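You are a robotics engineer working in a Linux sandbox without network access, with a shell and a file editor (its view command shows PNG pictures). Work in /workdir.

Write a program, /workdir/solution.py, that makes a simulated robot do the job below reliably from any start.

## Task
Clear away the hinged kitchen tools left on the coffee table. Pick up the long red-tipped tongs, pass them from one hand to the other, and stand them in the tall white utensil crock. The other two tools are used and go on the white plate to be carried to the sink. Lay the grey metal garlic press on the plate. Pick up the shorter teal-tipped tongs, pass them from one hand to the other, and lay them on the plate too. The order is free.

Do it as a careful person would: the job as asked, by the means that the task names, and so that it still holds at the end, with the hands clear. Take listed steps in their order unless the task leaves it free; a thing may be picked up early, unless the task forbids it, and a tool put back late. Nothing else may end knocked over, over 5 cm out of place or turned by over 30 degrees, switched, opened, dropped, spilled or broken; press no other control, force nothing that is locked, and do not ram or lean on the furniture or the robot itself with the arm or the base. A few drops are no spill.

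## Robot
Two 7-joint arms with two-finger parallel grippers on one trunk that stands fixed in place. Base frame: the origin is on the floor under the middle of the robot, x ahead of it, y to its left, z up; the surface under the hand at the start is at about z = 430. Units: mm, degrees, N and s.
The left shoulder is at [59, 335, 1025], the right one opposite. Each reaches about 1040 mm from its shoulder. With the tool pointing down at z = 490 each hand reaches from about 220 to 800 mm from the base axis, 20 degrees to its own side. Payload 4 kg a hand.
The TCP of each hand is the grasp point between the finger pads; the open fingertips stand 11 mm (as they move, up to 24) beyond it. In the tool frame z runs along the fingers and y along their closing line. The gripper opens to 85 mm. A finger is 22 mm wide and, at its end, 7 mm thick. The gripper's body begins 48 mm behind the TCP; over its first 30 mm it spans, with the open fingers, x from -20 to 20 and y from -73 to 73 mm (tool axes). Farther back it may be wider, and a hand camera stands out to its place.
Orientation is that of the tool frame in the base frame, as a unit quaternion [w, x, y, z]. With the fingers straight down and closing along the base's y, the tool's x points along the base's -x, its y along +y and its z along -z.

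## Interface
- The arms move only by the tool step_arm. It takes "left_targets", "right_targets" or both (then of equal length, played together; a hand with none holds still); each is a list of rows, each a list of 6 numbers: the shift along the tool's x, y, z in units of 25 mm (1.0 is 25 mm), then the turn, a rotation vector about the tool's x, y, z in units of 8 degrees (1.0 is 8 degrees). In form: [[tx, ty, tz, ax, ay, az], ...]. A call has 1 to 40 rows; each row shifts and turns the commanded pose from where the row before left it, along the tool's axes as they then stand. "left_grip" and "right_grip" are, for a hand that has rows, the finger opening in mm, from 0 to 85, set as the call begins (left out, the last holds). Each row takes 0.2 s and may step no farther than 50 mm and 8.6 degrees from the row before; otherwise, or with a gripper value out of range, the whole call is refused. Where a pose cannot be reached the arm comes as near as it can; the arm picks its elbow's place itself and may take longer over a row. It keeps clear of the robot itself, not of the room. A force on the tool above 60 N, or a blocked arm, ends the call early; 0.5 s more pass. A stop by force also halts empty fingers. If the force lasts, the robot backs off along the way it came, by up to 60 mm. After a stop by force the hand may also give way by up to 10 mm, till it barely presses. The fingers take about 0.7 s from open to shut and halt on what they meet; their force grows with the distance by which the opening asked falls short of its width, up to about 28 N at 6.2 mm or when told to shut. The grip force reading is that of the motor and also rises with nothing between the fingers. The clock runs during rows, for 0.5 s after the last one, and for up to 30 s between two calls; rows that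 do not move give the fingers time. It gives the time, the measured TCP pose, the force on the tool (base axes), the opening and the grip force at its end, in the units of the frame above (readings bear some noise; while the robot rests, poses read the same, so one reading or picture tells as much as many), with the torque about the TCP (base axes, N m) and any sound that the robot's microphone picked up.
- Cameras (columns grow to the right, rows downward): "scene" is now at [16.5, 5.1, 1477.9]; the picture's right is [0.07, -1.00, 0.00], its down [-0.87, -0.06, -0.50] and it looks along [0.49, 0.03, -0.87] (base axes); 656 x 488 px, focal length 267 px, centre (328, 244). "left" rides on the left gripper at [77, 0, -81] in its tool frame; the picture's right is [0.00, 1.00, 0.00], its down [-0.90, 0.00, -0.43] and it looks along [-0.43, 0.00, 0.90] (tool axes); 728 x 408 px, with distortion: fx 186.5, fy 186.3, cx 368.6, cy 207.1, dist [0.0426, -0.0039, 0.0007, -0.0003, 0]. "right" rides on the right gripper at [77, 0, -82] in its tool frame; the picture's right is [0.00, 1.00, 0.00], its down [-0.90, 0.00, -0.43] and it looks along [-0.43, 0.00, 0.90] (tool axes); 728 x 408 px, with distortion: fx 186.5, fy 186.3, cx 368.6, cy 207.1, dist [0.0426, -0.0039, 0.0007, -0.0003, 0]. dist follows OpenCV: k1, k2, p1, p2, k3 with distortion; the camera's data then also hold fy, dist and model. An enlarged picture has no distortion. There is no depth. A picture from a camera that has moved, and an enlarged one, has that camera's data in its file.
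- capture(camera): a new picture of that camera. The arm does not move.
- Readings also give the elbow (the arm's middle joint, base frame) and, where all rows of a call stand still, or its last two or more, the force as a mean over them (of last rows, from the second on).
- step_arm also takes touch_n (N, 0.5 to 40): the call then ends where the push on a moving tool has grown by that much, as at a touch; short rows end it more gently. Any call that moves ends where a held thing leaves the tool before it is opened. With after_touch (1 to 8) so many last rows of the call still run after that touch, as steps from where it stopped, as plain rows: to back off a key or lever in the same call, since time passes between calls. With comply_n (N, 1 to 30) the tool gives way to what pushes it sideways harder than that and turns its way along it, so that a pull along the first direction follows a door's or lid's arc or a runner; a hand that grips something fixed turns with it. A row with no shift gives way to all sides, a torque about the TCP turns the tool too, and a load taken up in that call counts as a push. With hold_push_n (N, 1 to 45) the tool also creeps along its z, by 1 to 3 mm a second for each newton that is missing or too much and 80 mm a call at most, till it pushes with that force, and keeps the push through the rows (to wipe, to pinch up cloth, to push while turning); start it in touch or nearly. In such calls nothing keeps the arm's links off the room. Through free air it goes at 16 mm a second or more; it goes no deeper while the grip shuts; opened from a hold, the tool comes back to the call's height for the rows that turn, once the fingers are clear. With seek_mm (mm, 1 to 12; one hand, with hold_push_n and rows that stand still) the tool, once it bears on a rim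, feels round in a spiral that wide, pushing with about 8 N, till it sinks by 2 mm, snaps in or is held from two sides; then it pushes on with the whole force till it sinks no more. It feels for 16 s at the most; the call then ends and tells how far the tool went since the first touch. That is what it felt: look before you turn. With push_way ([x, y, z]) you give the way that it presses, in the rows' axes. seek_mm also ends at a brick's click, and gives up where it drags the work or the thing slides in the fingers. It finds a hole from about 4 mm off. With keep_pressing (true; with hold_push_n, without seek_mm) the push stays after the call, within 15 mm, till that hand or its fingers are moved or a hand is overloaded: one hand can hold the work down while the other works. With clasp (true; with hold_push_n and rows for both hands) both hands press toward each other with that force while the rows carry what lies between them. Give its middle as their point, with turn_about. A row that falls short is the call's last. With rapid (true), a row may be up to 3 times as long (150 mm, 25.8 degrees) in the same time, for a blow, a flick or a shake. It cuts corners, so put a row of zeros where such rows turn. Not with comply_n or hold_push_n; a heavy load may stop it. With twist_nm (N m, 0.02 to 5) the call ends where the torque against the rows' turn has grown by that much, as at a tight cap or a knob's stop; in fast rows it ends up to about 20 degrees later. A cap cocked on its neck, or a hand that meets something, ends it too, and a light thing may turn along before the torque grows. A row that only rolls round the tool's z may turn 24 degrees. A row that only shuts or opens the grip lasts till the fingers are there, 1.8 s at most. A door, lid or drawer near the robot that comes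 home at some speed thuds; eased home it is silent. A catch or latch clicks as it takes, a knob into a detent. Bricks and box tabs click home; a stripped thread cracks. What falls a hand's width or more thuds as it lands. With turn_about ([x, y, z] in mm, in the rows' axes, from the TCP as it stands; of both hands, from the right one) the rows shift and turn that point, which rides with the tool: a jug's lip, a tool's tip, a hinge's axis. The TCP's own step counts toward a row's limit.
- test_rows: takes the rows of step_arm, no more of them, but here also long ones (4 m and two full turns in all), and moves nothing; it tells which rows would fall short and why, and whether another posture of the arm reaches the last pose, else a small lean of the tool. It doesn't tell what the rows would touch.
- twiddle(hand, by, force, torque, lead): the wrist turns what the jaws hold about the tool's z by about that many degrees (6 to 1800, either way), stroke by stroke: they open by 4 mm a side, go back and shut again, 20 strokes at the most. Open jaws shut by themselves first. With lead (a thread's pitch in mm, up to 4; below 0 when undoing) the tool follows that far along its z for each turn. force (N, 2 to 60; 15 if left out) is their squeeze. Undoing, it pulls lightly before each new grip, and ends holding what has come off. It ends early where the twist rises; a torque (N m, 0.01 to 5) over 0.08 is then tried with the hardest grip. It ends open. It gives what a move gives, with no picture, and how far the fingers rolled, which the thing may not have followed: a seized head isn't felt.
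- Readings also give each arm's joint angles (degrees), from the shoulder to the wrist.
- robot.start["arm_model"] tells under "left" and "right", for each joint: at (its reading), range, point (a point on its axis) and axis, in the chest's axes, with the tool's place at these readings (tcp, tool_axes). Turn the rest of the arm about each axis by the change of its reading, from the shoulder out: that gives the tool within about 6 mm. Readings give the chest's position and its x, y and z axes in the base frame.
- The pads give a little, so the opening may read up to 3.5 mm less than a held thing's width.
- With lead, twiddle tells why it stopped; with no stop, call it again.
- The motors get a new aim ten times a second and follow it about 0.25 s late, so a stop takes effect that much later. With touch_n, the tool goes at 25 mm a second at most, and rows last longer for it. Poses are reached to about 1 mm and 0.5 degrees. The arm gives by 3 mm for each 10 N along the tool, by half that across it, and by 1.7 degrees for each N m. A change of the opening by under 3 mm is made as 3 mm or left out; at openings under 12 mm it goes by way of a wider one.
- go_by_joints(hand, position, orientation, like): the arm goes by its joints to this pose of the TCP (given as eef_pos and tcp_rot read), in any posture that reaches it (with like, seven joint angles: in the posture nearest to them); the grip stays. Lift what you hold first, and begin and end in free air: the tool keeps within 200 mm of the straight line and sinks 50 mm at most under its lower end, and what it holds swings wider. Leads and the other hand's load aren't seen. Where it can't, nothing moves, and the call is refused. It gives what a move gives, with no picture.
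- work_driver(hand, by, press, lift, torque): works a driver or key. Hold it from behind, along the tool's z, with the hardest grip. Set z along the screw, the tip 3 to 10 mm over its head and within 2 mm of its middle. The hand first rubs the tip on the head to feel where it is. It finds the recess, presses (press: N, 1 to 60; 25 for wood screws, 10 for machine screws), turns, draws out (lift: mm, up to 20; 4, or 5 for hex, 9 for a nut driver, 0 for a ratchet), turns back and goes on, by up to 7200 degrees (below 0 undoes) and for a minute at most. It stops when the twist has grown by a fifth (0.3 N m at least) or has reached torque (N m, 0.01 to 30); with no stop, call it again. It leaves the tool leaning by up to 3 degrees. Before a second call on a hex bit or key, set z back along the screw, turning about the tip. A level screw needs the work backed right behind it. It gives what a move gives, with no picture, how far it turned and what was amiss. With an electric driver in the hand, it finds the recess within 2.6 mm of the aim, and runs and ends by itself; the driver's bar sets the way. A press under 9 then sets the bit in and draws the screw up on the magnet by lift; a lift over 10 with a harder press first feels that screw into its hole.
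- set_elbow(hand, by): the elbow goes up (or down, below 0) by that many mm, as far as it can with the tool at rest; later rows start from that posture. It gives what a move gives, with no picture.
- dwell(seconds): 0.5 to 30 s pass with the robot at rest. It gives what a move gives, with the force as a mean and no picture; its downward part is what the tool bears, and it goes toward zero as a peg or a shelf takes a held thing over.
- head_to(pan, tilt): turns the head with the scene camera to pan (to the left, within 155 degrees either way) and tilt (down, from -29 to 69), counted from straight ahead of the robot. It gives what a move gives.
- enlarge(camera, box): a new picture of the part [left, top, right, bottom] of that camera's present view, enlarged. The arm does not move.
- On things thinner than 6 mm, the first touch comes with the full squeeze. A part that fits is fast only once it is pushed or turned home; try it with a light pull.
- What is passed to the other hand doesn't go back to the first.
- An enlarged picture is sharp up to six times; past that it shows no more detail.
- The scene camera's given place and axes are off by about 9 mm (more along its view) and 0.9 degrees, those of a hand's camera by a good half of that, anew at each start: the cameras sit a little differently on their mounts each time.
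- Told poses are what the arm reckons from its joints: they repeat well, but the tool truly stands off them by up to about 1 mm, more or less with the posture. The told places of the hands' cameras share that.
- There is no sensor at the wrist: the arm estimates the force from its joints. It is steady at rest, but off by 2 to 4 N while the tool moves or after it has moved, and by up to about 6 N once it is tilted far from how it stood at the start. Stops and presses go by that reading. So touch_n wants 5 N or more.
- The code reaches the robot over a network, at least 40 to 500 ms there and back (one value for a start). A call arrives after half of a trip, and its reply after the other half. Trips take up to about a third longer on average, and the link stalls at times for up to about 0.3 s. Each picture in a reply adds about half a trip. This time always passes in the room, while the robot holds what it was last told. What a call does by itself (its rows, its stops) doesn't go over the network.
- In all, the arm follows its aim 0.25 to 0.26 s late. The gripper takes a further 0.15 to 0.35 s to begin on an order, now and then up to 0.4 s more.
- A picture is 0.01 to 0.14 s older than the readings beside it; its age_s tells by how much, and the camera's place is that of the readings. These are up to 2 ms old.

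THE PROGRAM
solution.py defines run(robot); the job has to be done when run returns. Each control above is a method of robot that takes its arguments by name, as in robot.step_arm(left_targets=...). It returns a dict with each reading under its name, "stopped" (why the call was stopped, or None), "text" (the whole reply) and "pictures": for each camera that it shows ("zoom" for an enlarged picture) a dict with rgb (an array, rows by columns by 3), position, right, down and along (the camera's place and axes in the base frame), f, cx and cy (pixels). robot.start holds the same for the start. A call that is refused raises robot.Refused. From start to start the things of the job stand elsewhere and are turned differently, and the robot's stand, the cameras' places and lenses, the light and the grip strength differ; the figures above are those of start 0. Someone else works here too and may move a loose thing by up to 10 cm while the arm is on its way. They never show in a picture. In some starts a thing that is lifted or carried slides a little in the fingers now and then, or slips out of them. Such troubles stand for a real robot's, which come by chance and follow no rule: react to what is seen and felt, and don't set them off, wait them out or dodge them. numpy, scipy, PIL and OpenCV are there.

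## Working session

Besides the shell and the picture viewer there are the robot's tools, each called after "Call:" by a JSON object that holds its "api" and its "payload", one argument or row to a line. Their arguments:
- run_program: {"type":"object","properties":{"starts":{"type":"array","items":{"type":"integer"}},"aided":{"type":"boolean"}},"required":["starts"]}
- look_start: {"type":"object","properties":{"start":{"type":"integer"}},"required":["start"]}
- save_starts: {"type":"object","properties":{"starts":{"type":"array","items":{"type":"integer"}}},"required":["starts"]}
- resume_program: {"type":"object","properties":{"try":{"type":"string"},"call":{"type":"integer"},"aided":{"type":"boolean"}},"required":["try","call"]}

Start 0 reads:
clock: 0.0
left_eef_pos: [588.8, 216.0, 862.0]
left_tcp_rot: [0.0, 0.0, 1.0, 0.0]
left_ft_force: [0.0, 0.0, 0.0]
left_moment: [0.0, 0.0, 0.0]
left_finger_gap: 85.2
left_gripper_force: 0.1
left_joint angles: [-10.4, 48.7, -42.6, 80.6, 34.5, 64.0, 142.4]
left_elbow: [367.0, 393.9, 1305.9]
right_eef_pos: [578.4, -243.4, 875.4]
right_tcp_rot: [0.001, 0.0, 1.0, 0.0]
right_ft_force: [0.0, 0.0, 0.0]
right_moment: [0.0, 0.0, 0.0]
right_finger_gap: 85.2
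right_gripper_force: 0.1
right_joint angles: [-17.6, 49.0, -51.0, 83.2, 39.6, 66.8, 140.5]
right_elbow: [357.0, -431.9, 1305.1]
chest position: [0.0, 0.0, 1024.7]
chest axes: [[1.0, 0.0, 0.0], [0.0, 1.0, 0.0], [0.0, 0.0, 1.0]]
head pan, tilt: [4.0, 60.3]
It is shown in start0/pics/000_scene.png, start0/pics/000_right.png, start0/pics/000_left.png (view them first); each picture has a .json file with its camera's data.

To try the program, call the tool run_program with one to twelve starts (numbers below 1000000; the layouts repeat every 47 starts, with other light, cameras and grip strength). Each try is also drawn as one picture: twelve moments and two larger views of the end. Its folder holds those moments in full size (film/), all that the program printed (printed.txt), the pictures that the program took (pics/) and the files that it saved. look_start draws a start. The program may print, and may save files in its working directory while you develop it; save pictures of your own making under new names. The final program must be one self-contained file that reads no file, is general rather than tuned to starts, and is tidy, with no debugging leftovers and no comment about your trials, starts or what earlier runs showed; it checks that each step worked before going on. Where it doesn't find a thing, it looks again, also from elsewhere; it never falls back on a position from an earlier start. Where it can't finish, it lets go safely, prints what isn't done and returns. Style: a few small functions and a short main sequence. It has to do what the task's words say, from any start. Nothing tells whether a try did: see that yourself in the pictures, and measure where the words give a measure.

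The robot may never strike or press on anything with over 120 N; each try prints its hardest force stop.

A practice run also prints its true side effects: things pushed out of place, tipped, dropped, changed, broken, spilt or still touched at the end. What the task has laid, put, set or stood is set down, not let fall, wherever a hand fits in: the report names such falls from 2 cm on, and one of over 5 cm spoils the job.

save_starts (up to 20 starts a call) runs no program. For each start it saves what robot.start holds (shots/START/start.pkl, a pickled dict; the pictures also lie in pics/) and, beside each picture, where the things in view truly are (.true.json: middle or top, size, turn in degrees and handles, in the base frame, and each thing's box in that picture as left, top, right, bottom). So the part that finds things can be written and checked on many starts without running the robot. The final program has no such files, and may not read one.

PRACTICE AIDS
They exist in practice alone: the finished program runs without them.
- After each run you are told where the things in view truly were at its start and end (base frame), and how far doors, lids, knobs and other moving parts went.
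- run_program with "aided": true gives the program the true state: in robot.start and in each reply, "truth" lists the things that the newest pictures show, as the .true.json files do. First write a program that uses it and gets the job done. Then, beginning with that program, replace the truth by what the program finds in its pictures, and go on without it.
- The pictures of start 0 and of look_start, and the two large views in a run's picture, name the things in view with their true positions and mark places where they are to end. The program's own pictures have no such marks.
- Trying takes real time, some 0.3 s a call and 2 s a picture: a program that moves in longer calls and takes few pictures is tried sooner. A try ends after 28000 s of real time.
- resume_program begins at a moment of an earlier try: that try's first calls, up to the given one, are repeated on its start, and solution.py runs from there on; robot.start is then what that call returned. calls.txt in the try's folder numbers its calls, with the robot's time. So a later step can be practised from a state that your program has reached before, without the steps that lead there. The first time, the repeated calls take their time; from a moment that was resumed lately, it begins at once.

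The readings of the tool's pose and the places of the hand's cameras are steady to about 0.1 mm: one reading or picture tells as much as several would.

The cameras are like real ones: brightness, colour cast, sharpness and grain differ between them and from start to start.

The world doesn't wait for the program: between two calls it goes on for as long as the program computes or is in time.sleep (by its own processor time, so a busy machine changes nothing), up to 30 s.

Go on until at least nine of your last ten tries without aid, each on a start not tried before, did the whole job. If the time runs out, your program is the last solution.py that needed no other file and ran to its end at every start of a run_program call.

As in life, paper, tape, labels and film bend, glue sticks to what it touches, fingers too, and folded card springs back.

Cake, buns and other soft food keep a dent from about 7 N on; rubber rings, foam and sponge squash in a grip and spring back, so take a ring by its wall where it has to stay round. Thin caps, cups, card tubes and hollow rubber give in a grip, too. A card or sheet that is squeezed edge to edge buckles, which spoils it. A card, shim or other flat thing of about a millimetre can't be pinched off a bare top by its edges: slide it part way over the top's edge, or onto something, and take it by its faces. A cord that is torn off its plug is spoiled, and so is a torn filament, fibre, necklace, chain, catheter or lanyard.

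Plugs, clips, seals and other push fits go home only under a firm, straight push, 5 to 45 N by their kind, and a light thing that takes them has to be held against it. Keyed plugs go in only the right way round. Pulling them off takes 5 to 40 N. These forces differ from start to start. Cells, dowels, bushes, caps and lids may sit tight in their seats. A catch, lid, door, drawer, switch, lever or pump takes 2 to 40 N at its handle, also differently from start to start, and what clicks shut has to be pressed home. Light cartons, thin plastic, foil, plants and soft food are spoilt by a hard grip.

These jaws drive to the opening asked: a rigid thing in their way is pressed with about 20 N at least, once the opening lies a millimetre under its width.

```bash
cd /workdir; ls -laR . | head -50; cat start0/pics/*.json; nproc; free -g; python3 -c "import numpy, scipy, cv2, PIL, sys; print(sys.version, numpy.__version__, scipy.__version__, cv2.__version__, PIL.__version__)"; pip list 2>/dev/null
```

```text
.:
total 16
drwxr-xr-x  4 agent agent 4096 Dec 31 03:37 .
drwxr-xr-x 22 root  root  4096 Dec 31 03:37 ..
drwxr-xr-x  2 agent agent 4096 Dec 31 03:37 pics
drwxr-xr-x  3 agent agent 4096 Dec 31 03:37 start0

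./pics:
total 8
drwxr-xr-x 2 agent agent 4096 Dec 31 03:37 .
drwxr-xr-x 4 agent agent 4096 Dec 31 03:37 ..

./start0:
total 12
drwxr-xr-x 3 agent agent 4096 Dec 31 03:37 .
drwxr-xr-x 4 agent agent 4096 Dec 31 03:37 ..
drwxr-xr-x 2 agent agent 4096 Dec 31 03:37 pics

./start0/pics:
total 1344
drwxr-xr-x 2 agent agent   4096 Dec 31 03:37 .
drwxr-xr-x 3 agent agent   4096 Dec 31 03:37 ..
-rw-r--r-- 1 agent agent    272 Jan  1  1970 000_left.json
-rw-r--r-- 1 agent agent 407806 Jan  1  1970 000_left.png
-rw-r--r-- 1 agent agent    272 Jan  1  1970 000_right.json
-rw-r--r-- 1 agent agent 440775 Jan  1  1970 000_right.png
-rw-r--r-- 1 agent agent    192 Jan  1  1970 000_scene.json
-rw-r--r-- 1 agent agent 500636 Jan  1  1970 000_scene.png
{"position": [512.4, 215.1, 943.8], "right": [-0.0021, 1.0, -0.0009], "down": [0.9032, 0.0023, 0.4291], "along": [0.4291, 0.0002, -0.9032], "f": 186.5, "cx": 368.6, "cy": 207.1, "fy": 186.3, "dist": [0.0426, -0.0039, 0.0007, -0.0003, 0], "model": "radial", "age_s": 0.044}{"position": [501.6, -242.6, 957.0], "right": [-0.0004, 1.0, -0.0003], "down": [0.903, 0.0004, 0.4297], "along": [0.4297, -0.0001, -0.903], "f": 186.5, "cx": 368.6, "cy": 207.1, "fy": 186.3, "dist": [0.0426, -0.0039, 0.0007, -0.0003, 0], "model": "radial", "age_s": 0.022}{"position": [16.5, 5.1, 1477.9], "right": [0.0701, -0.9975, 0.0], "down": [-0.8662, -0.0608, -0.496], "along": [0.4948, 0.0348, -0.8683], "f": 267.1, "cx": 328.0, "cy": 244.0, "age_s": 0.018}2
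               total        used        free      shared  buff/cache   available
Mem:               3           0           3           0           0           3
Swap:              0           0           0
3.13.15 (main, Aug  5 2026, 12:25:43) [GCC 15.3.0] 2.3.5 1.16.1 4.12.0 12.3.0
```

View /workdir/start0/pics/000_scene.png

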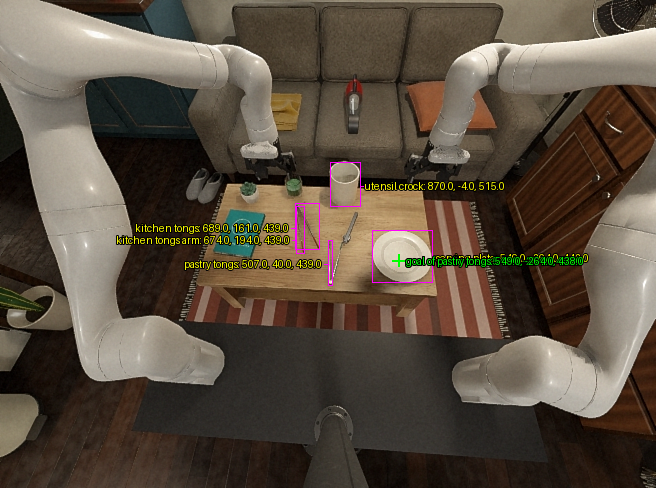

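View /workdir/start0/pics/000_right.png

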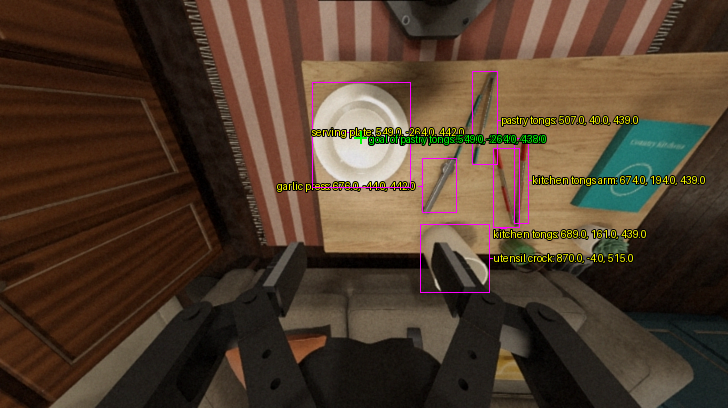

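View /workdir/start0/pics/000_left.png

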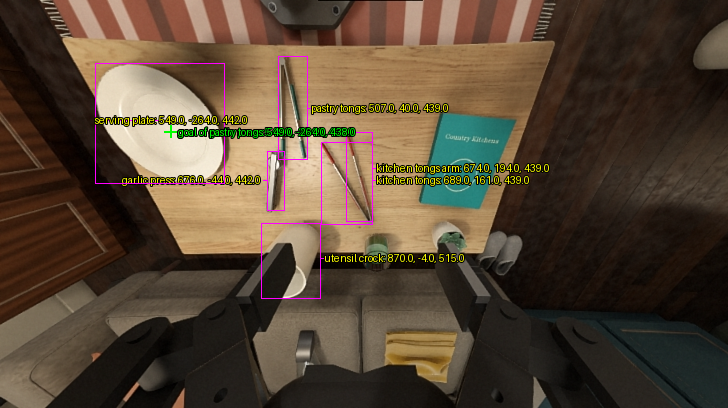

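Call:
{"api": "save_starts", "payload": {
  "starts": [0,1,2,3,4,5,6,7,8,9,10,11,12,13,14,15,16,17,18,19]
}}

```text
shots/0: start.pkl, pics/000_scene.true.json, pics/000_right.true.json, pics/000_left.true.json
shots/1: start.pkl, pics/000_scene.true.json, pics/000_right.true.json, pics/000_left.true.json
shots/2: start.pkl, pics/000_scene.true.json, pics/000_right.true.json, pics/000_left.true.json
shots/3: start.pkl, pics/000_scene.true.json, pics/000_right.true.json, pics/000_left.true.json
shots/4: start.pkl, pics/000_scene.true.json, pics/000_right.true.json, pics/000_left.true.json
shots/5: start.pkl, pics/000_scene.true.json, pics/000_right.true.json, pics/000_left.true.json
shots/6: start.pkl, pics/000_scene.true.json, pics/000_right.true.json, pics/000_left.true.json
shots/7: start.pkl, pics/000_scene.true.json, pics/000_right.true.json, pics/000_left.true.json
shots/8: start.pkl, pics/000_scene.true.json, pics/000_right.true.json, pics/000_left.true.json
shots/9: start.pkl, pics/000_scene.true.json, pics/000_right.true.json, pics/000_left.true.json
shots/10: start.pkl, pics/000_scene.true.json, pics/000_right.true.json, pics/000_left.true.json
shots/11: start.pkl, pics/000_scene.true.json, pics/000_right.true.json, pics/000_left.true.json
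shots/12: start.pkl, pics/000_scene.true.json, pics/000_right.true.json, pics/000_left.true.json
shots/13: start.pkl, pics/000_scene.true.json, pics/000_right.true.json, pics/000_left.true.json
shots/14: start.pkl, pics/000_scene.true.json, pics/000_right.true.json, pics/000_left.true.json
shots/15: start.pkl, pics/000_scene.true.json, pics/000_right.true.json, pics/000_left.true.json
shots/16: start.pkl, pics/000_scene.true.json, pics/000_right.true.json, pics/000_left.true.json
shots/17: start.pkl, pics/000_scene.true.json, pics/000_right.true.json, pics/000_left.true.json
shots/18: start.pkl, pics/000_scene.true.json, pics/000_right.true.json, pics/000_left.true.json
shots/19: start.pkl, pics/000_scene.true.json, pics/000_right.true.json, pics/000_left.true.json
```

Call:
{"api": "look_start", "payload": {
  "start": 1
}}

```text
clock: 0.0
left_eef_pos: [522.3, 319.7, 832.3]
left_tcp_rot: [0.0, 0.0, 1.0, 0.0]
left_ft_force: [0.0, 0.0, 0.0]
left_moment: [0.0, 0.0, 0.0]
left_finger_gap: 85.2
left_gripper_force: 0.1
left_joint angles: [-27.6, 45.2, -46.9, 99.3, 39.9, 53.7, 144.2]
left_elbow: [317.9, 472.8, 1325.0]
right_eef_pos: [530.4, -119.9, 890.4]
right_tcp_rot: [0.001, 0.0, 1.0, 0.0]
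right_ft_force: [0.0, 0.0, 0.0]
right_moment: [0.0, 0.0, 0.0]
right_finger_gap: 85.2
right_gripper_force: 0.1
right_joint angles: [6.4, 39.9, -30.1, 84.9, 21.6, 61.0, 138.8]
right_elbow: [326.1, -305.7, 1350.0]
chest position: [-0.1, -0.2, 1024.8]
chest axes: [[1.0, 0.0, 0.0], [0.0, 1.0, 0.0], [0.0, 0.0, 1.0]]
head pan, tilt: [10.3, 47.9]
pictures: runs/002_start1/pics/000_scene.png, runs/002_start1/pics/000_right.png, runs/002_start1/pics/000_left.png
```

```bash
cd /workdir; ls -R shots/0 runs; cat shots/0/pics/000_scene.true.json; echo; cat shots/0/pics/000_left.true.json; echo; python3 -c "
import pickle,numpy as np
s=pickle.load(open('shots/0/start.pkl','rb'))
for k,v in s.items():
    if k=='pictures':
        for c,p in v.items():
            print(c,{a:(b.shape if a=='rgb' else b) for a,b in p.items()})
    else: print(repr(k),repr(v))
"
```

```text
runs:
002_start1

runs/002_start1:
pics

runs/002_start1/pics:
000_left.json
000_left.png
000_right.json
000_right.png
000_scene.json
000_scene.png

shots/0:
pics
start.pkl

shots/0/pics:
000_left.json
000_left.png
000_left.true.json
000_right.json
000_right.png
000_right.true.json
000_scene.json
000_scene.png
000_scene.true.json
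{"time_s": 0.0, "things": [{"name": "kitchen tongs", "centre": [689.0, 161.0, 439.0], "size": [45.0, 265.0, 18.0], "yaw": 111.0, "tilt": 1, "foot_top_z": [429.0, 449.0], "box": [295, 203, 319, 249]}, {"name": "utensil crock", "centre": [870.0, -4.0, 515.0], "size": [132.0, 132.0, 170.0], "yaw": -73.0, "tilt": 0, "foot_top_z": [430.0, 600.0], "box": [330, 162, 360, 206]}, {"name": "garlic press", "centre": [676.0, -44.0, 442.0], "size": [36.0, 172.0, 25.0], "yaw": -107.0, "tilt": 0, "foot_top_z": [430.0, 455.0]}, {"name": "serving plate", "centre": [549.0, -264.0, 442.0], "size": [250.0, 250.0, 24.0], "yaw": -87.0, "tilt": 0, "foot_top_z": [430.0, 454.0], "box": [372, 230, 432, 282]}, {"name": "pastry tongs", "centre": [507.0, 40.0, 439.0], "size": [37.0, 205.0, 18.0], "yaw": -94.0, "tilt": 1, "foot_top_z": [429.0, 449.0], "box": [328, 240, 332, 285]}, {"name": "kitchen tongs arm", "centre": [674.0, 194.0, 439.0], "moves": "turns", "axis": [-0.01, 0.01, 1.0], "pivot": [801.0, 220.0, 439.0], "now": -0.0, "shut_open": [0.0, 14.0], "box": [296, 206, 304, 253]}]}
{"time_s": 0.0, "things": [{"name": "kitchen tongs", "centre": [689.0, 161.0, 439.0], "size": [45.0, 265.0, 18.0], "yaw": 111.0, "tilt": 1, "foot_top_z": [429.0, 449.0], "box": [321, 142, 372, 224]}, {"name": "utensil crock", "centre": [870.0, -4.0, 515.0], "size": [132.0, 132.0, 170.0], "yaw": -73.0, "tilt": 0, "foot_top_z": [430.0, 600.0], "box": [261, 223, 320, 298]}, {"name": "garlic press", "centre": [676.0, -44.0, 442.0], "size": [36.0, 172.0, 25.0], "yaw": -107.0, "tilt": 0, "foot_top_z": [430.0, 455.0], "box": [267, 151, 284, 210]}, {"name": "serving plate", "centre": [549.0, -264.0, 442.0], "size": [250.0, 250.0, 24.0], "yaw": -87.0, "tilt": 0, "foot_top_z": [430.0, 454.0], "box": [95, 63, 224, 183]}, {"name":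 "pastry tongs", "centre": [507.0, 40.0, 439.0], "size": [37.0, 205.0, 18.0], "yaw": -94.0, "tilt": 1, "foot_top_z": [429.0, 449.0], "box": [278, 56, 307, 159]}, {"name": "kitchen tongs arm", "centre": [674.0, 194.0, 439.0], "moves": "turns", "axis": [-0.01, 0.01, 1.0], "pivot": [801.0, 220.0, 439.0], "now": -0.0, "shut_open": [0.0, 14.0], "box": [346, 132, 372, 221]}]}
'stopped' None
'text' 'clock: 0.0\nleft_eef_pos: [588.8, 216.0, 862.0]\nleft_tcp_rot: [0.0, 0.0, 1.0, 0.0]\nleft_ft_force: [0.0, 0.0, 0.0]\nleft_moment: [0.0, 0.0, 0.0]\nleft_finger_gap: 85.2\nleft_gripper_force: 0.1\nleft_joint angles: [-10.4, 48.7, -42.6, 80.6, 34.5, 64.0, 142.4]\nleft_elbow: [367.0, 393.9, 1305.9]\nright_eef_pos: [578.4, -243.4, 875.4]\nright_tcp_rot: [0.001, 0.0, 1.0, 0.0]\nright_ft_force: [0.0, 0.0, 0.0]\nright_moment: [0.0, 0.0, 0.0]\nright_finger_gap: 85.2\nright_gripper_force: 0.1\nright_joint angles: [-17.6, 49.0, -51.0, 83.2, 39.6, 66.8, 140.5]\nright_elbow: [357.0, -431.9, 1305.1]\nchest position: [0.0, 0.0, 1024.7]\nchest axes: [[1.0, 0.0, 0.0], [0.0, 1.0, 0.0], [0.0, 0.0, 1.0]]\nhead pan, tilt: [4.0, 60.3]'
'clock' 0.0
'left_eef_pos' [588.8, 216.0, 862.0]
'left_tcp_rot' [0.0, 0.0, 1.0, 0.0]
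'left_ft_force' [0.0, 0.0, 0.0]
'left_moment' [0.0, 0.0, 0.0]
'left_finger_gap' 85.2
'left_gripper_force' 0.1
'left_joint angles' [-10.4, 48.7, -42.6, 80.6, 34.5, 64.0, 142.4]
'left_elbow' [367.0, 393.9, 1305.9]
'right_eef_pos' [578.4, -243.4, 875.4]
'right_tcp_rot' [0.001, 0.0, 1.0, 0.0]
'right_ft_force' [0.0, 0.0, 0.0]
'right_moment' [0.0, 0.0, 0.0]
'right_finger_gap' 85.2
'right_gripper_force' 0.1
'right_joint angles' [-17.6, 49.0, -51.0, 83.2, 39.6, 66.8, 140.5]
'right_elbow' [357.0, -431.9, 1305.1]
'chest position' [0.0, 0.0, 1024.7]
'chest axes' [[1.0, 0.0, 0.0], [0.0, 1.0, 0.0], [0.0, 0.0, 1.0]]
'head pan, tilt' [4.0, 60.3]
scene {'position': array([  16.5,    5.1, 1477.9]), 'right': array([ 0.0701, -0.9975,  0.    ]), 'down': array([-0.8662, -0.0608, -0.496 ]), 'along': array([ 0.4948,  0.0348, -0.8683]), 'f': 267.1, 'cx': 328.0, 'cy': 244.0, 'age_s': 0.018, 'rgb': (488, 656, 3)}
right {'position': array([ 501.6, -242.6,  957. ]), 'right': array([-4.e-04,  1.e+00, -3.e-04]), 'down': array([9.030e-01, 4.000e-04, 4.297e-01]), 'along': array([ 4.297e-01, -1.000e-04, -9.030e-01]), 'f': 186.5, 'cx': 368.6, 'cy': 207.1, 'fy': 186.3, 'dist': array([ 0.0426, -0.0039,  0.0007, -0.0003,  0.    ]), 'model': 'radial', 'age_s': 0.022, 'rgb': (408, 728, 3)}
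left {'position': array([512.4, 215.1, 943.8]), 'right': array([-2.1e-03,  1.0e+00, -9.0e-04]), 'down': array([0.9032, 0.0023, 0.4291]), 'along': array([ 4.291e-01,  2.000e-04, -9.032e-01]), 'f': 186.5, 'cx': 368.6, 'cy': 207.1, 'fy': 186.3, 'dist': array([ 0.0426, -0.0039,  0.0007, -0.0003,  0.    ]), 'model': 'radial', 'age_s': 0.044, 'rgb': (408, 728, 3)}
'arm_model' {'left': {'at': [-10.42, 48.7, -42.64, 80.59, 34.5, 64.04, 142.37], 'range': [[-175.0, 175.0], [-126.0, 126.0], [-175.0, 175.0], [2.0, 145.0], [-175.0, 175.0], [-117.0, 117.0], [-175.0, 175.0]], 'point': [[60.0, 330.0, -128.4], [59.0, 335.3, 0.0], [213.3, 370.2, 138.8], [366.8, 393.6, 280.9], [513.4, 274.2, 193.0], [588.8, 216.0, 146.7], [588.8, 215.9, -20.8]], 'axis': [[0.0, 0.0, -1.0], [-0.1809, 0.9835, 0.0], [0.7389, 0.1359, 0.6599], [0.3066, 0.8044, -0.5089], [0.7128, -0.5483, -0.4373], [0.6099, 0.7925, 0.0005], [0.0006, 0.0001, -1.0]], 'slides': [False, False, False, False, False, False, False], 'tcp': [588.9, 215.9, -162.8], 'tool_axes': [[-1.0, -0.0008, -0.0006], [-0.0008, 1.0, 0.0001], [0.0006, 0.0001, -1.0]]}, 'right': {'at': [-17.61, 48.96, -51.04, 83.19, 39.65, 66.78, 140.45], 'range': [[-175.0, 175.0], [-126.0, 126.0], [-175.0, 175.0], [2.0, 145.0], [-175.0, 175.0], [-117.0, 117.0], [-175.0, 175.0]], 'point': [[60.0, -330.0, -128.4], [58.4, -335.1, 0.0], [207.7, -389.2, 138.1], [357.1, -432.4, 280.0], [503.1, -305.7, 201.8], [578.1, -243.6, 160.1], [578.2, -243.4, -7.3]], 'axis': [[0.0, 0.0, 1.0], [0.3025, 0.9531, 0.0], [-0.7189, 0.2282, -0.6565], [-0.2963, 0.7538, 0.5865], [-0.7095, -0.5849, 0.3932], [-0.6362, 0.7716, -0.0002], [-0.0011, -0.0006, 1.0]], 'slides': [False, False, False, False, False, False, False], 'tcp': [578.3, -243.3, -149.4], 'tool_axes': [[-1.0, 0.0007, -0.0011], [0.0007,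 1.0, 0.0006], [0.0011, 0.0006, -1.0]]}}
```

View /workdir/runs/002_start1/pics/000_scene.png

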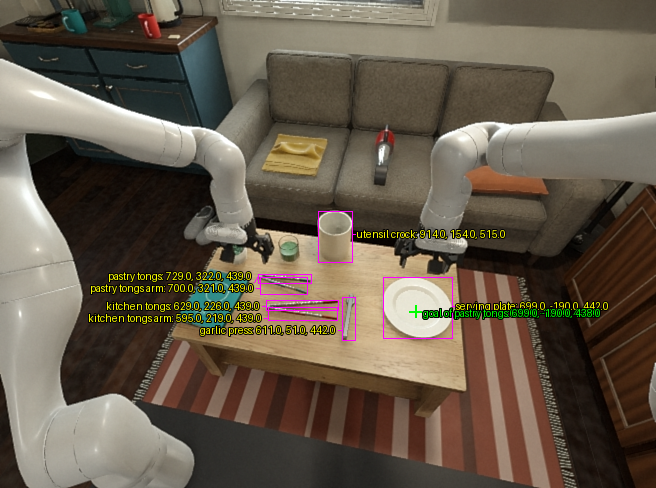

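View /workdir/runs/002_start1/pics/000_left.png

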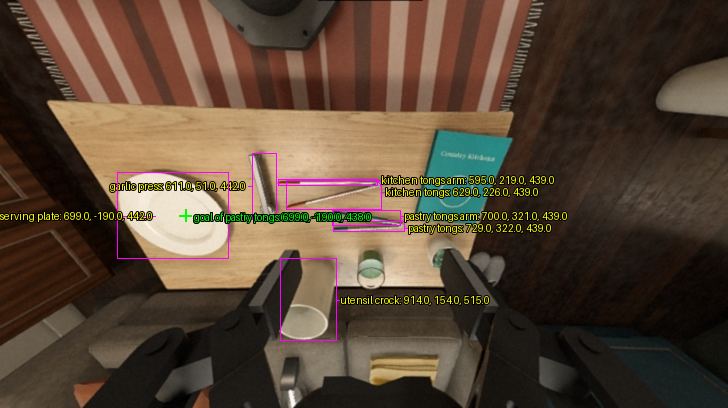

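```bash
cd /workdir; mkdir -p dev; cat > dev/lay.py <<'E'
import json,glob,sys,pickle
for s in sorted(int(p.split('/')[1]) for p in glob.glob('shots/*')):
    th={}
    for f in glob.glob(f'shots/{s}/pics/*.true.json'):
        for t in json.load(open(f))['things']: th[t['name']]=t
    st=pickle.load(open(f'shots/{s}/start.pkl','rb'))
    print(s, st['left_eef_pos'], st['right_eef_pos'], st['head pan, tilt'])
    for n in sorted(th):
        t=th[n]; print('    ',n,{k:v for k,v in t.items() if k not in('name','box')})
E
python3 dev/lay.py | head -170
```

```text
0 [588.8, 216.0, 862.0] [578.4, -243.4, 875.4] [4.0, 60.3]
     garlic press {'centre': [676.0, -44.0, 442.0], 'size': [36.0, 172.0, 25.0], 'yaw': -107.0, 'tilt': 0, 'foot_top_z': [430.0, 455.0]}
     kitchen tongs {'centre': [689.0, 161.0, 439.0], 'size': [45.0, 265.0, 18.0], 'yaw': 111.0, 'tilt': 1, 'foot_top_z': [429.0, 449.0]}
     kitchen tongs arm {'centre': [674.0, 194.0, 439.0], 'moves': 'turns', 'axis': [-0.01, 0.01, 1.0], 'pivot': [801.0, 220.0, 439.0], 'now': -0.0, 'shut_open': [0.0, 14.0]}
     pastry tongs {'centre': [507.0, 40.0, 439.0], 'size': [37.0, 205.0, 18.0], 'yaw': -94.0, 'tilt': 1, 'foot_top_z': [429.0, 449.0]}
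     serving plate {'centre': [549.0, -264.0, 442.0], 'size': [250.0, 250.0, 24.0], 'yaw': -87.0, 'tilt': 0, 'foot_top_z': [430.0, 454.0]}
     utensil crock {'centre': [870.0, -4.0, 515.0], 'size': [132.0, 132.0, 170.0], 'yaw': -73.0, 'tilt': 0, 'foot_top_z': [430.0, 600.0]}
1 [522.3, 319.7, 832.3] [530.4, -119.9, 890.4] [10.3, 47.9]
     garlic press {'centre': [611.0, 51.0, 442.0], 'size': [36.0, 172.0, 25.0], 'yaw': 90.0, 'tilt': 0, 'foot_top_z': [430.0, 455.0]}
     kitchen tongs {'centre': [629.0, 226.0, 439.0], 'size': [45.0, 265.0, 18.0], 'yaw': -172.0, 'tilt': 1, 'foot_top_z': [429.0, 449.0]}
     kitchen tongs arm {'centre': [595.0, 219.0, 439.0], 'moves': 'turns', 'axis': [-0.01, 0.0, 1.0], 'pivot': [597.0, 348.0, 439.0], 'now': -0.0, 'shut_open': [0.0, 14.0]}
     pastry tongs {'centre': [729.0, 322.0, 439.0], 'size': [37.0, 205.0, 18.0], 'yaw': 177.0, 'tilt': 1, 'foot_top_z': [429.0, 449.0]}
     pastry tongs arm {'centre': [700.0, 321.0, 439.0], 'moves': 'turns', 'axis': [-0.02, 0.0, 1.0], 'pivot': [723.0, 418.0, 439.0], 'now': -0.0, 'shut_open': [0.0, 14.0]}
     serving plate {'centre': [699.0, -190.0, 442.0], 'size': [250.0, 250.0, 24.0], 'yaw': -31.0, 'tilt': 0, 'foot_top_z': [430.0, 454.0]}
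     utensil crock {'centre': [914.0, 154.0, 515.0], 'size': [132.0, 132.0, 170.0], 'yaw': 10.0, 'tilt': 0, 'foot_top_z': [430.0, 600.0]}
2 [610.0, 371.4, 879.6] [607.2, -165.0, 839.3] [-6.0, 62.7]
     garlic press {'centre': [518.0, 60.0, 442.0], 'size': [36.0, 172.0, 25.0], 'yaw': 94.0, 'tilt': 0, 'foot_top_z': [430.0, 455.0]}
     kitchen tongs {'centre': [632.0, 237.0, 439.0], 'size': [45.0, 265.0, 18.0], 'yaw': -151.0, 'tilt': 1, 'foot_top_z': [429.0, 449.0]}
     pastry tongs {'centre': [489.0, 248.0, 439.0], 'size': [37.0, 205.0, 18.0], 'yaw': 177.0, 'tilt': 1, 'foot_top_z': [429.0, 449.0]}
     serving plate {'centre': [693.0, -191.0, 442.0], 'size': [250.0, 250.0, 24.0], 'yaw': 17.0, 'tilt': 0, 'foot_top_z': [430.0, 454.0]}
     utensil crock {'centre': [859.0, 90.0, 515.0], 'size': [132.0, 132.0, 170.0], 'yaw': 118.0, 'tilt': 0, 'foot_top_z': [430.0, 600.0]}
3 [588.7, 313.1, 920.9] [530.2, -122.7, 921.2] [3.2, 56.9]
     garlic press {'centre': [611.0, 62.0, 442.0], 'size': [36.0, 172.0, 25.0], 'yaw': 90.0, 'tilt': 0, 'foot_top_z': [430.0, 455.0]}
     kitchen tongs {'centre': [619.0, 281.0, 439.0], 'size': [45.0, 265.0, 18.0], 'yaw': 174.0, 'tilt': 1, 'foot_top_z': [429.0, 449.0]}
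     pastry tongs {'centre': [479.0, 278.0, 439.0], 'size': [37.0, 205.0, 18.0], 'yaw': -25.0, 'tilt': 1, 'foot_top_z': [429.0, 449.0]}
     serving plate {'centre': [713.0, -258.0, 442.0], 'size': [250.0, 250.0, 24.0], 'yaw': -88.0, 'tilt': 0, 'foot_top_z': [430.0, 454.0]}
     utensil crock {'centre': [859.0, 209.0, 515.0], 'size': [132.0, 132.0, 170.0], 'yaw': -172.0, 'tilt': 0, 'foot_top_z': [430.0, 600.0]}
4 [565.3, 387.9, 920.9] [526.4, -136.6, 867.5] [13.6, 55.4]
     garlic press {'centre': [592.0, 17.0, 442.0], 'size': [36.0, 172.0, 25.0], 'yaw': 78.0, 'tilt': 0, 'foot_top_z': [430.0, 455.0]}
     garlic press lever {'centre': [610.0, 13.0, 457.0], 'moves': 'turns', 'axis': [0.21, 0.98, 0.0], 'pivot': [672.0, 0.0, 456.0], 'now': -0.0, 'shut_open': [0.0, 150.0]}
     kitchen tongs {'centre': [605.0, 212.0, 439.0], 'size': [45.0, 265.0, 18.0], 'yaw': 0.0, 'tilt': 1, 'foot_top_z': [429.0, 449.0]}
     pastry tongs {'centre': [476.0, 221.0, 439.0], 'size': [37.0, 205.0, 18.0], 'yaw': 157.0, 'tilt': 1, 'foot_top_z': [429.0, 449.0]}
     serving plate {'centre': [791.0, -242.0, 442.0], 'size': [250.0, 250.0, 24.0], 'yaw': -49.0, 'tilt': 0, 'foot_top_z': [430.0, 454.0]}
     utensil crock {'centre': [823.0, 152.0, 515.0], 'size': [132.0, 132.0, 170.0], 'yaw': 177.0, 'tilt': 0, 'foot_top_z': [430.0, 600.0]}
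5 [612.0, 319.5, 861.1] [597.6, -257.1, 894.8] [5.8, 62.3]
     book Country Kitchens {'centre': [645.0, 460.0, 442.0], 'size': [170.0, 230.0, 24.0], 'yaw': 84.0, 'tilt': 0, 'foot_top_z': [430.0, 454.0]}
     garlic press {'centre': [573.0, -58.0, 442.0], 'size': [36.0, 172.0, 25.0], 'yaw': -79.0, 'tilt': 0, 'foot_top_z': [430.0, 455.0]}
     kitchen tongs {'centre': [670.0, 152.0, 439.0], 'size': [45.0, 265.0, 18.0], 'yaw': -11.0, 'tilt': 1, 'foot_top_z': [429.0, 449.0]}
     pastry tongs {'centre': [520.0, 124.0, 439.0], 'size': [37.0, 205.0, 18.0], 'yaw': 130.0, 'tilt': 1, 'foot_top_z': [429.0, 449.0]}
     serving plate {'centre': [842.0, -234.0, 442.0], 'size': [250.0, 250.0, 24.0], 'yaw': 6.0, 'tilt': 0, 'foot_top_z': [430.0, 454.0]}
     utensil crock {'centre': [922.0, 103.0, 515.0], 'size': [132.0, 132.0, 170.0], 'yaw': 11.0, 'tilt': 0, 'foot_top_z': [430.0, 600.0]}
6 [552.5, 273.4, 921.3] [515.2, -173.2, 816.9] [7.5, 61.5]
     garlic press {'centre': [486.0, 103.0, 442.0], 'size': [36.0, 172.0, 25.0], 'yaw': 136.0, 'tilt': 0, 'foot_top_z': [430.0, 455.0]}
     kitchen tongs {'centre': [718.0, 175.0, 439.0], 'size': [45.0, 265.0, 18.0], 'yaw': 0.0, 'tilt': 1, 'foot_top_z': [429.0, 449.0]}
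     pastry tongs {'centre': [616.0, 233.0, 439.0], 'size': [37.0, 205.0, 18.0], 'yaw': 178.0, 'tilt': 1, 'foot_top_z': [429.0, 449.0]}
     serving plate {'centre': [869.0, -282.0, 442.0], 'size': [250.0, 250.0, 24.0], 'yaw': 177.0, 'tilt': 0, 'foot_top_z': [430.0, 454.0]}
     utensil crock {'centre': [847.0, 84.0, 515.0], 'size': [132.0, 132.0, 170.0], 'yaw': -49.0, 'tilt': 0, 'foot_top_z': [430.0, 600.0]}
7 [604.7, 294.2, 880.5] [576.7, -246.0, 905.3] [-15.3, 64.9]
     garlic press {'centre': [556.0, -202.0, 442.0], 'size': [36.0, 172.0, 25.0], 'yaw': 52.0, 'tilt': 0, 'foot_top_z': [430.0, 455.0]}
     garlic press lever {'centre': [570.0, -213.0, 457.0], 'moves': 'turns', 'axis': [0.62, 0.79, 0.0], 'pivot': [620.0, -252.0, 456.0], 'now': -0.0, 'shut_open': [0.0, 150.0]}
     kitchen tongs {'centre': [705.0, 168.0, 439.0], 'size': [45.0, 265.0, 18.0], 'yaw': 0.0, 'tilt': 1, 'foot_top_z': [429.0, 449.0]}
     pastry tongs {'centre': [630.0, 224.0, 439.0], 'size': [37.0, 205.0, 18.0], 'yaw': -5.0, 'tilt': 1, 'foot_top_z': [429.0, 449.0]}
     serving plate {'centre': [791.0, -234.0, 442.0], 'size': [250.0, 250.0, 24.0], 'yaw': -98.0, 'tilt': 0, 'foot_top_z': [430.0, 454.0]}
     utensil crock {'centre': [878.0, 30.0, 515.0], 'size': [132.0, 132.0, 170.0], 'yaw': 34.0, 'tilt': 0, 'foot_top_z': [430.0, 600.0]}
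8 [575.2, 250.4, 921.3] [520.6, -155.9, 909.5] [-11.4, 55.1]
     garlic press {'centre': [610.0, -9.0, 442.0], 'size': [36.0, 172.0, 25.0], 'yaw': -84.0, 'tilt': 0, 'foot_top_z': [430.0, 455.0]}
     kitchen tongs {'centre': [636.0, 238.0, 439.0], 'size': [45.0, 265.0, 18.0], 'yaw': 18.0, 'tilt': 1, 'foot_top_z': [429.0, 449.0]}
     pastry tongs {'centre': [481.0, 180.0, 439.0], 'size': [37.0, 205.0, 18.0], 'yaw': -149.0, 'tilt': 1, 'foot_top_z': [429.0, 449.0]}
     serving plate {'centre': [555.0, -214.0, 442.0], 'size': [250.0, 250.0, 24.0], 'yaw': 113.0, 'tilt': 0, 'foot_top_z': [430.0, 454.0]}
     utensil crock {'centre': [810.0, 96.0, 515.0], 'size': [132.0, 132.0, 170.0], 'yaw': 80.0, 'tilt': 0, 'foot_top_z': [430.0, 600.0]}
9 [542.2, 315.2, 921.3] [603.3, -171.7, 843.6] [10.4, 51.3]
     garlic press {'centre': [710.0, 112.0, 442.0], 'size': [36.0, 172.0, 25.0], 'yaw': 142.0, 'tilt': 0, 'foot_top_z': [430.0, 455.0]}
     kitchen tongs {'centre': [672.0, 300.0, 439.0], 'size': [45.0, 265.0, 18.0], 'yaw': 86.0, 'tilt': 1, 'foot_top_z': [429.0, 449.0]}
     pastry tongs {'centre': [533.0, 132.0, 439.0], 'size': [37.0, 205.0, 18.0], 'yaw': -137.0, 'tilt': 1, 'foot_top_z': [429.0, 449.0]}
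     serving plate {'centre': [688.0, -168.0, 442.0], 'size': [250.0, 250.0, 24.0], 'yaw': -83.0, 'tilt': 0, 'foot_top_z': [430.0, 454.0]}
     utensil crock {'centre': [929.0, 94.0, 515.0], 'size': [132.0, 132.0, 170.0], 'yaw': 2.0, 'tilt': 0, 'foot_top_z': [430.0, 600.0]}
10 [619.6, 366.5, 890.0] [528.5, -129.5, 859.9] [3.7, 50.1]
     garlic press {'centre': [770.0, 85.0, 442.0], 'size': [36.0, 172.0, 25.0], 'yaw': -97.0, 'tilt': 0, 'foot_top_z': [430.0, 455.0]}
     kitchen tongs {'centre': [631.0, 273.0, 439.0], 'size': [45.0, 265.0, 18.0], 'yaw': -1.0, 'tilt': 1, 'foot_top_z': [429.0, 449.0]}
     pastry tongs {'centre': [528.0, 224.0, 439.0], 'size': [37.0, 205.0, 18.0], 'yaw': 161.0, 'tilt': 1, 'foot_top_z': [429.0, 449.0]}
     serving plate {'centre': [654.0, -131.0, 442.0], 'size': [250.0, 250.0, 24.0], 'yaw': -151.0, 'tilt': 0, 'foot_top_z': [430.0, 454.0]}
     utensil crock {'centre': [874.0, 224.0, 515.0], 'size': [132.0, 132.0, 170.0], 'yaw': -42.0, 'tilt': 0, 'foot_top_z': [430.0, 600.0]}
11 [563.4, 275.9, 921.0] [601.6, -178.0, 848.5] [12.4, 54.2]
     garlic press {'centre': [521.0, 42.0, 442.0], 'size': [36.0, 172.0, 25.0], 'yaw': -55.0, 'tilt': 0, 'foot_top_z': [430.0, 455.0]}
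     kitchen tongs {'centre': [707.0, 223.0, 439.0], 'size': [45.0, 265.0, 18.0], 'yaw': -1.0, 'tilt': 1, 'foot_top_z': [429.0, 449.0]}
     pastry tongs {'centre': [451.0, 207.0, 439.0], 'size': [37.0, 205.0, 18.0], 'yaw': 45.0, 'tilt': 1, 'foot_top_z': [429.0, 449.0]}
     serving plate {'centre': [579.0, -186.0, 442.0], 'size': [250.0, 250.0, 24.0], 'yaw': -81.0, 'tilt': 0, 'foot_top_z': [430.0, 454.0]}
     utensil crock {'centre': [854.0, 158.0, 515.0], 'size': [132.0, 132.0, 170.0], 'yaw': -146.0, 'tilt': 0, 'foot_top_z': [430.0, 600.0]}
12 [604.0, 197.5, 866.7] [548.6, -275.7, 921.0] [-18.0, 61.0]
     garlic press {'centre': [724.0, 85.0, 442.0], 'size': [36.0, 172.0, 25.0], 'yaw': -16.0, 'tilt': 0, 'foot_top_z': [430.0, 455.0]}
     garlic press lever {'centre': [719.0, 68.0, 457.0], 'moves': 'turns', 'axis': [0.96, -0.27, 0.0], 'pivot': [702.0, 6.0, 456.0], 'now': -0.0, 'shut_open': [0.0, 150.0]}
     jar candle {'centre': [777.0, 240.0, 475.0], 'size': [80.0, 80.0, 90.0], 'yaw': 0.0, 'tilt': 0, 'foot_top_z': [430.0, 520.0]}
     kitchen tongs {'centre': [580.0, 180.0, 439.0], 'size': [45.0, 265.0, 18.0], 'yaw': 156.0, 'tilt': 1, 'foot_top_z': [429.0, 449.0]}
     kitchen tongs arm {'centre': [547.0, 193.0, 439.0], 'moves': 'turns', 'axis': [-0.01, 0.0, 1.0], 'pivot': [617.0, 301.0, 439.0], 'now': -0.0, 'shut_open': [0.0, 14.0]}
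     pastry tongs {'centre': [446.0, 156.0, 439.0], 'size': [37.0, 205.0, 18.0], 'yaw': 0.0, 'tilt': 1, 'foot_top_z': [429.0, 449.0]}
     pastry tongs arm {'centre': [474.0, 158.0, 439.0], 'moves': 'turns', 'axis': [0.02, 0.0, 1.0], 'pivot': [457.0, 60.0, 439.0], 'now': -0.0, 'shut_open': [0.0, 14.0]}
     serving plate {'centre': [598.0, -268.0, 442.0], 'size': [250.0, 250.0, 24.0], 'yaw': -77.0, 'tilt': 0, 'foot_top_z': [430.0, 454.0]}
     utensil crock {'centre': [874.0, -161.0, 515.0], 'size': [132.0, 132.0, 170.0], 'yaw': 45.0, 'tilt': 0, 'foot_top_z': [430.0, 600.0]}
13 [582.0, 288.7, 921.1] [573.8, -130.5, 837.3] [-12.0, 63.9]
     garlic press {'centre': [611.0, 2.0, 442.0], 'size': [36.0, 172.0, 25.0], 'yaw': 90.0, 'tilt': 0, 'foot_top_z': [430.0, 455.0]}
     garlic press lever {'centre': [629.0, 2.0, 457.0], 'moves': 'turns', 'axis': [0.0, 1.0, 0.0], 'pivot': [693.0, 2.0, 456.0], 'now': -0.0, 'shut_open': [0.0, 150.0]}
     kitchen tongs {'centre': [565.0, 292.0, 439.0], 'size': [45.0, 265.0, 18.0], 'yaw': 81.0, 'tilt': 1, 'foot_top_z': [429.0, 449.0]}
     pastry tongs {'centre': [504.0, 138.0, 439.0], 'size': [37.0, 205.0, 18.0], 'yaw': 85.0, 'tilt': 1, 'foot_top_z': [429.0, 449.0]}
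     serving plate {'centre': [702.0, -218.0, 442.0], 'size': [250.0, 250.0, 24.0], 'yaw': -128.0, 'tilt': 0, 'foot_top_z': [430.0, 454.0]}
     utensil crock {'centre': [770.0, 143.0, 515.0], 'size': [132.0, 132.0, 170.0], 'yaw': 109.0, 'tilt': 0, 'foot_top_z': [430.0, 600.0]}
14 [615.9, 351.3, 851.8] [524.8, -142.0, 892.5] [3.0, 54.3]
     book Country Kitchens {'centre': [695.0, 460.0, 442.0], 'size': [170.0, 230.0, 24.0], 'yaw': 84.0, 'tilt': 0, 'foot_top_z': [430.0, 454.0]}
     garlic press {'centre': [768.0, -45.0, 442.0], 'size': [36.0, 172.0, 25.0], 'yaw': 86.0, 'tilt': 0, 'foot_top_z': [430.0, 455.0]}
     kitchen tongs {'centre': [760.0, 175.0, 439.0], 'size': [45.0, 265.0, 18.0], 'yaw': 0.0, 'tilt': 1, 'foot_top_z': [429.0, 449.0]}
     pastry tongs {'centre': [547.0, 267.0, 439.0], 'size': [37.0, 205.0, 18.0], 'yaw': 54.0, 'tilt': 1, 'foot_top_z': [429.0, 449.0]}
     pastry tongs arm {'centre': [562.0, 291.0, 439.0], 'moves': 'turns', 'axis': [0.01, 0.02, 1.0], 'pivot': [631.0, 220.0, 439.0], 'now': -0.0, 'shut_open': [0.0, 14.0]}
     serving plate {'centre': [651.0, -269.0, 442.0], 'size': [250.0, 250.0, 24.0], 'yaw': -138.0, 'tilt': 0, 'foot_top_z': [430.0, 454.0]}
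     utensil crock {'centre': [889.0, 88.0, 515.0], 'size': [132.0, 132.0, 170.0], 'yaw': -159.0, 'tilt': 0, 'foot_top_z': [430.0, 600.0]}
15 [617.0, 270.8, 824.8] [574.3, -231.3, 822.3] [-7.8, 48.9]
     garlic press {'centre': [865.0, 75.0, 442.0], 'size': [36.0, 172.0, 25.0], 'yaw': 47.0, 'tilt': 0, 'foot_top_z': [430.0, 455.0]}
     kitchen tongs {'centre': [705.0, 235.0, 439.0], 'size': [45.0, 265.0, 18.0], 'yaw': 0.0, 'tilt': 1, 'foot_top_z': [429.0, 449.0]}
     kitchen tongs arm {'centre': [740.0, 237.0, 439.0], 'moves': 'turns', 'axis': [0.01, 0.0, 1.0], 'pivot': [720.0, 110.0, 439.0], 'now': -0.0, 'shut_open': [0.0, 14.0]}
     pastry tongs {'centre': [549.0, 241.0, 439.0], 'size': [37.0, 205.0, 18.0], 'yaw': -59.0, 'tilt': 1, 'foot_top_z': [429.0, 449.0]}
     pastry tongs arm {'centre': [566.0, 218.0, 439.0], 'moves': 'turns', 'axis': [0.01, -0.01, 1.0], 'pivot': [474.0, 181.0, 439.0], 'now': -0.0, 'shut_open': [0.0, 14.0]}
     serving plate {'centre': [593.0, -138.0, 442.0], 'size': [250.0, 250.0, 24.0], 'yaw': -1.0, 'tilt': 0, 'foot_top_z': [430.0, 454.0]}
     utensil crock {'centre': [950.0, -137.0, 515.0], 'size': [132.0, 132.0, 170.0], 'yaw': 87.0, 'tilt': 0, 'foot_top_z': [430.0, 600.0]}
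16 [463.1, 389.9, 847.9] [534.9, -97.1, 907.9] [3.8, 51.0]
     garlic press {'centre': [475.0, 152.0, 442.0], 'size': [36.0, 172.0, 25.0], 'yaw': -163.0, 'tilt': 0, 'foot_top_z': [430.0, 455.0]}
     garlic press lever {'centre': [469.0, 169.0, 457.0], 'moves': 'turns', 'axis': [-0.95, -0.3, 0.0], 'pivot': [450.0, 230.0, 456.0], 'now': -0.0, 'shut_open': [0.0, 150.0]}
     kitchen tongs {'centre': [655.0, 330.0, 439.0], 'size': [45.0, 265.0, 18.0], 'yaw': 0.0, 'tilt': 1, 'foot_top_z': [429.0, 449.0]}
     pastry tongs {'centre': [562.0, 289.0, 439.0], 'size': [37.0, 205.0, 18.0], 'yaw': -8.0, 'tilt': 1, 'foot_top_z': [429.0, 449.0]}
     pastry tongs arm {'centre': [590.0, 287.0, 439.0], 'moves': 'turns', 'axis': [0.02, 0.0, 1.0], 'pivot': [560.0, 193.0, 439.0], 'now': -0.0, 'shut_open': [0.0, 14.0]}
     serving plate {'centre': [627.0, -154.0, 442.0], 'size': [250.0, 250.0, 24.0], 'yaw': -36.0, 'tilt': 0, 'foot_top_z': [430.0, 454.0]}
     utensil crock {'centre': [859.0, 248.0, 515.0], 'size': [132.0, 132.0, 170.0], 'yaw': -128.0, 'tilt': 0, 'foot_top_z': [430.0, 600.0]}
17 [571.6, 408.9, 889.5] [530.9, -117.2, 885.1] [10.3, 52.2]
     garlic press {'centre': [497.0, 91.0, 437.0], 'size': [36.0, 172.0, 25.0], 'yaw': 89.0, 'tilt': 6, 'foot_top_z': [416.0, 459.0]}
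     kitchen tongs {'centre': [658.0, 198.0, 439.0], 'size': [45.0, 265.0, 18.0], 'yaw': 6.0, 'tilt': 1, 'foot_top_z': [429.0, 449.0]}
     pastry tongs {'centre': [477.0, 295.0, 439.0], 'size': [37.0, 205.0, 18.0], 'yaw': -176.0, 'tilt': 1, 'foot_top_z': [429.0, 449.0]}
     serving plate {'centre': [639.0, -154.0, 442.0], 'size': [250.0, 250.0, 24.0], 'yaw': 98.0, 'tilt': 0, 'foot_top_z': [430.0, 454.0]}
     utensil crock {'centre': [882.0, 33.0, 515.0], 'size': [132.0, 132.0, 170.0], 'yaw': -100.0, 'tilt': 0, 'foot_top_z': [430.0, 600.0]}
18 [548.9, 362.8, 921.2] [538.0, -74.6, 865.1] [15.9, 51.7]
     garlic press {'centre': [526.0, 76.0, 442.0], 'size': [36.0, 172.0, 25.0], 'yaw': -104.0, 'tilt': 0, 'foot_top_z': [430.0, 455.0]}
     garlic press lever {'centre': [508.0, 81.0, 457.0], 'moves': 'turns', 'axis': [-0.24, -0.97, 0.0], 'pivot': [446.0, 96.0, 456.0], 'now': -0.0, 'shut_open': [0.0, 150.0]}
     kitchen tongs {'centre': [610.0, 298.0, 439.0], 'size': [45.0, 265.0, 18.0], 'yaw': -156.0, 'tilt': 1, 'foot_top_z': [429.0, 449.0]}
     pastry tongs {'centre': [487.0, 250.0, 439.0], 'size': [37.0, 205.0, 18.0], 'yaw': -178.0, 'tilt': 1, 'foot_top_z': [429.0, 449.0]}
     serving plate {'centre': [595.0, -163.0, 442.0], 'size': [250.0, 250.0, 24.0], 'yaw': 72.0, 'tilt': 0, 'foot_top_z': [430.0, 454.0]}
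     utensil crock {'centre': [849.0, 103.0, 515.0], 'size': [132.0, 132.0, 170.0], 'yaw': 162.0, 'tilt': 0, 'foot_top_z': [430.0, 600.0]}
19 [576.5, 265.5, 921.1] [636.2, -220.5, 817.3] [-0.2, 55.5]
     garlic press {'centre': [685.0, -30.0, 442.0], 'size': [36.0, 172.0, 25.0], 'yaw': 78.0, 'tilt': 0, 'foot_top_z': [430.0, 455.0]}
     garlic press lever {'centre': [703.0, -34.0, 457.0], 'moves': 'turns', 'axis': [0.2, 0.98, 0.0], 'pivot': [765.0, -47.0, 456.0], 'now': -0.0, 'shut_open': [0.0, 150.0]}
     kitchen tongs {'centre': [664.0, 214.0, 439.0], 'size': [45.0, 265.0, 18.0], 'yaw': -173.0, 'tilt': 1, 'foot_top_z': [429.0, 449.0]}
     pastry tongs {'centre': [523.0, 124.0, 439.0], 'size': [37.0, 205.0, 18.0], 'yaw': -18.0, 'tilt': 1, 'foot_top_z': [429.0, 449.0]}
     serving plate {'centre': [621.0, -219.0, 442.0], 'size': [250.0, 250.0, 24.0], 'yaw': 7.0, 'tilt': 0, 'foot_top_z': [430.0, 454.0]}
     utensil crock {'centre': [817.0, 109.0, 515.0], 'size': [132.0, 132.0, 170.0], 'yaw': 1.0, 'tilt': 0, 'foot_top_z': [430.0, 600.0]}
```

```bash
cd /workdir; cat > dev/mont.py <<'E'
import sys,pickle,numpy as np,cv2
from PIL import Image
cam=sys.argv[1]; ids=[int(a) for a in sys.argv[2:]]
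ims=[]
for s in ids:
    st=pickle.load(open(f'shots/{s}/start.pkl','rb'))
    im=st['pictures'][cam]['rgb'].copy()
    cv2.putText(im,str(s),(10,30),0,1,(255,255,0),2)
    ims.append(im)
rows=[np.hstack(ims[i:i+3]) for i in range(0,len(ims),3)]
Image.fromarray(np.vstack(rows)).save('dev/m.png')
E
python3 dev/mont.py left 2 3 4 5 6 7 8 9 10
```

```text
(no output)
```

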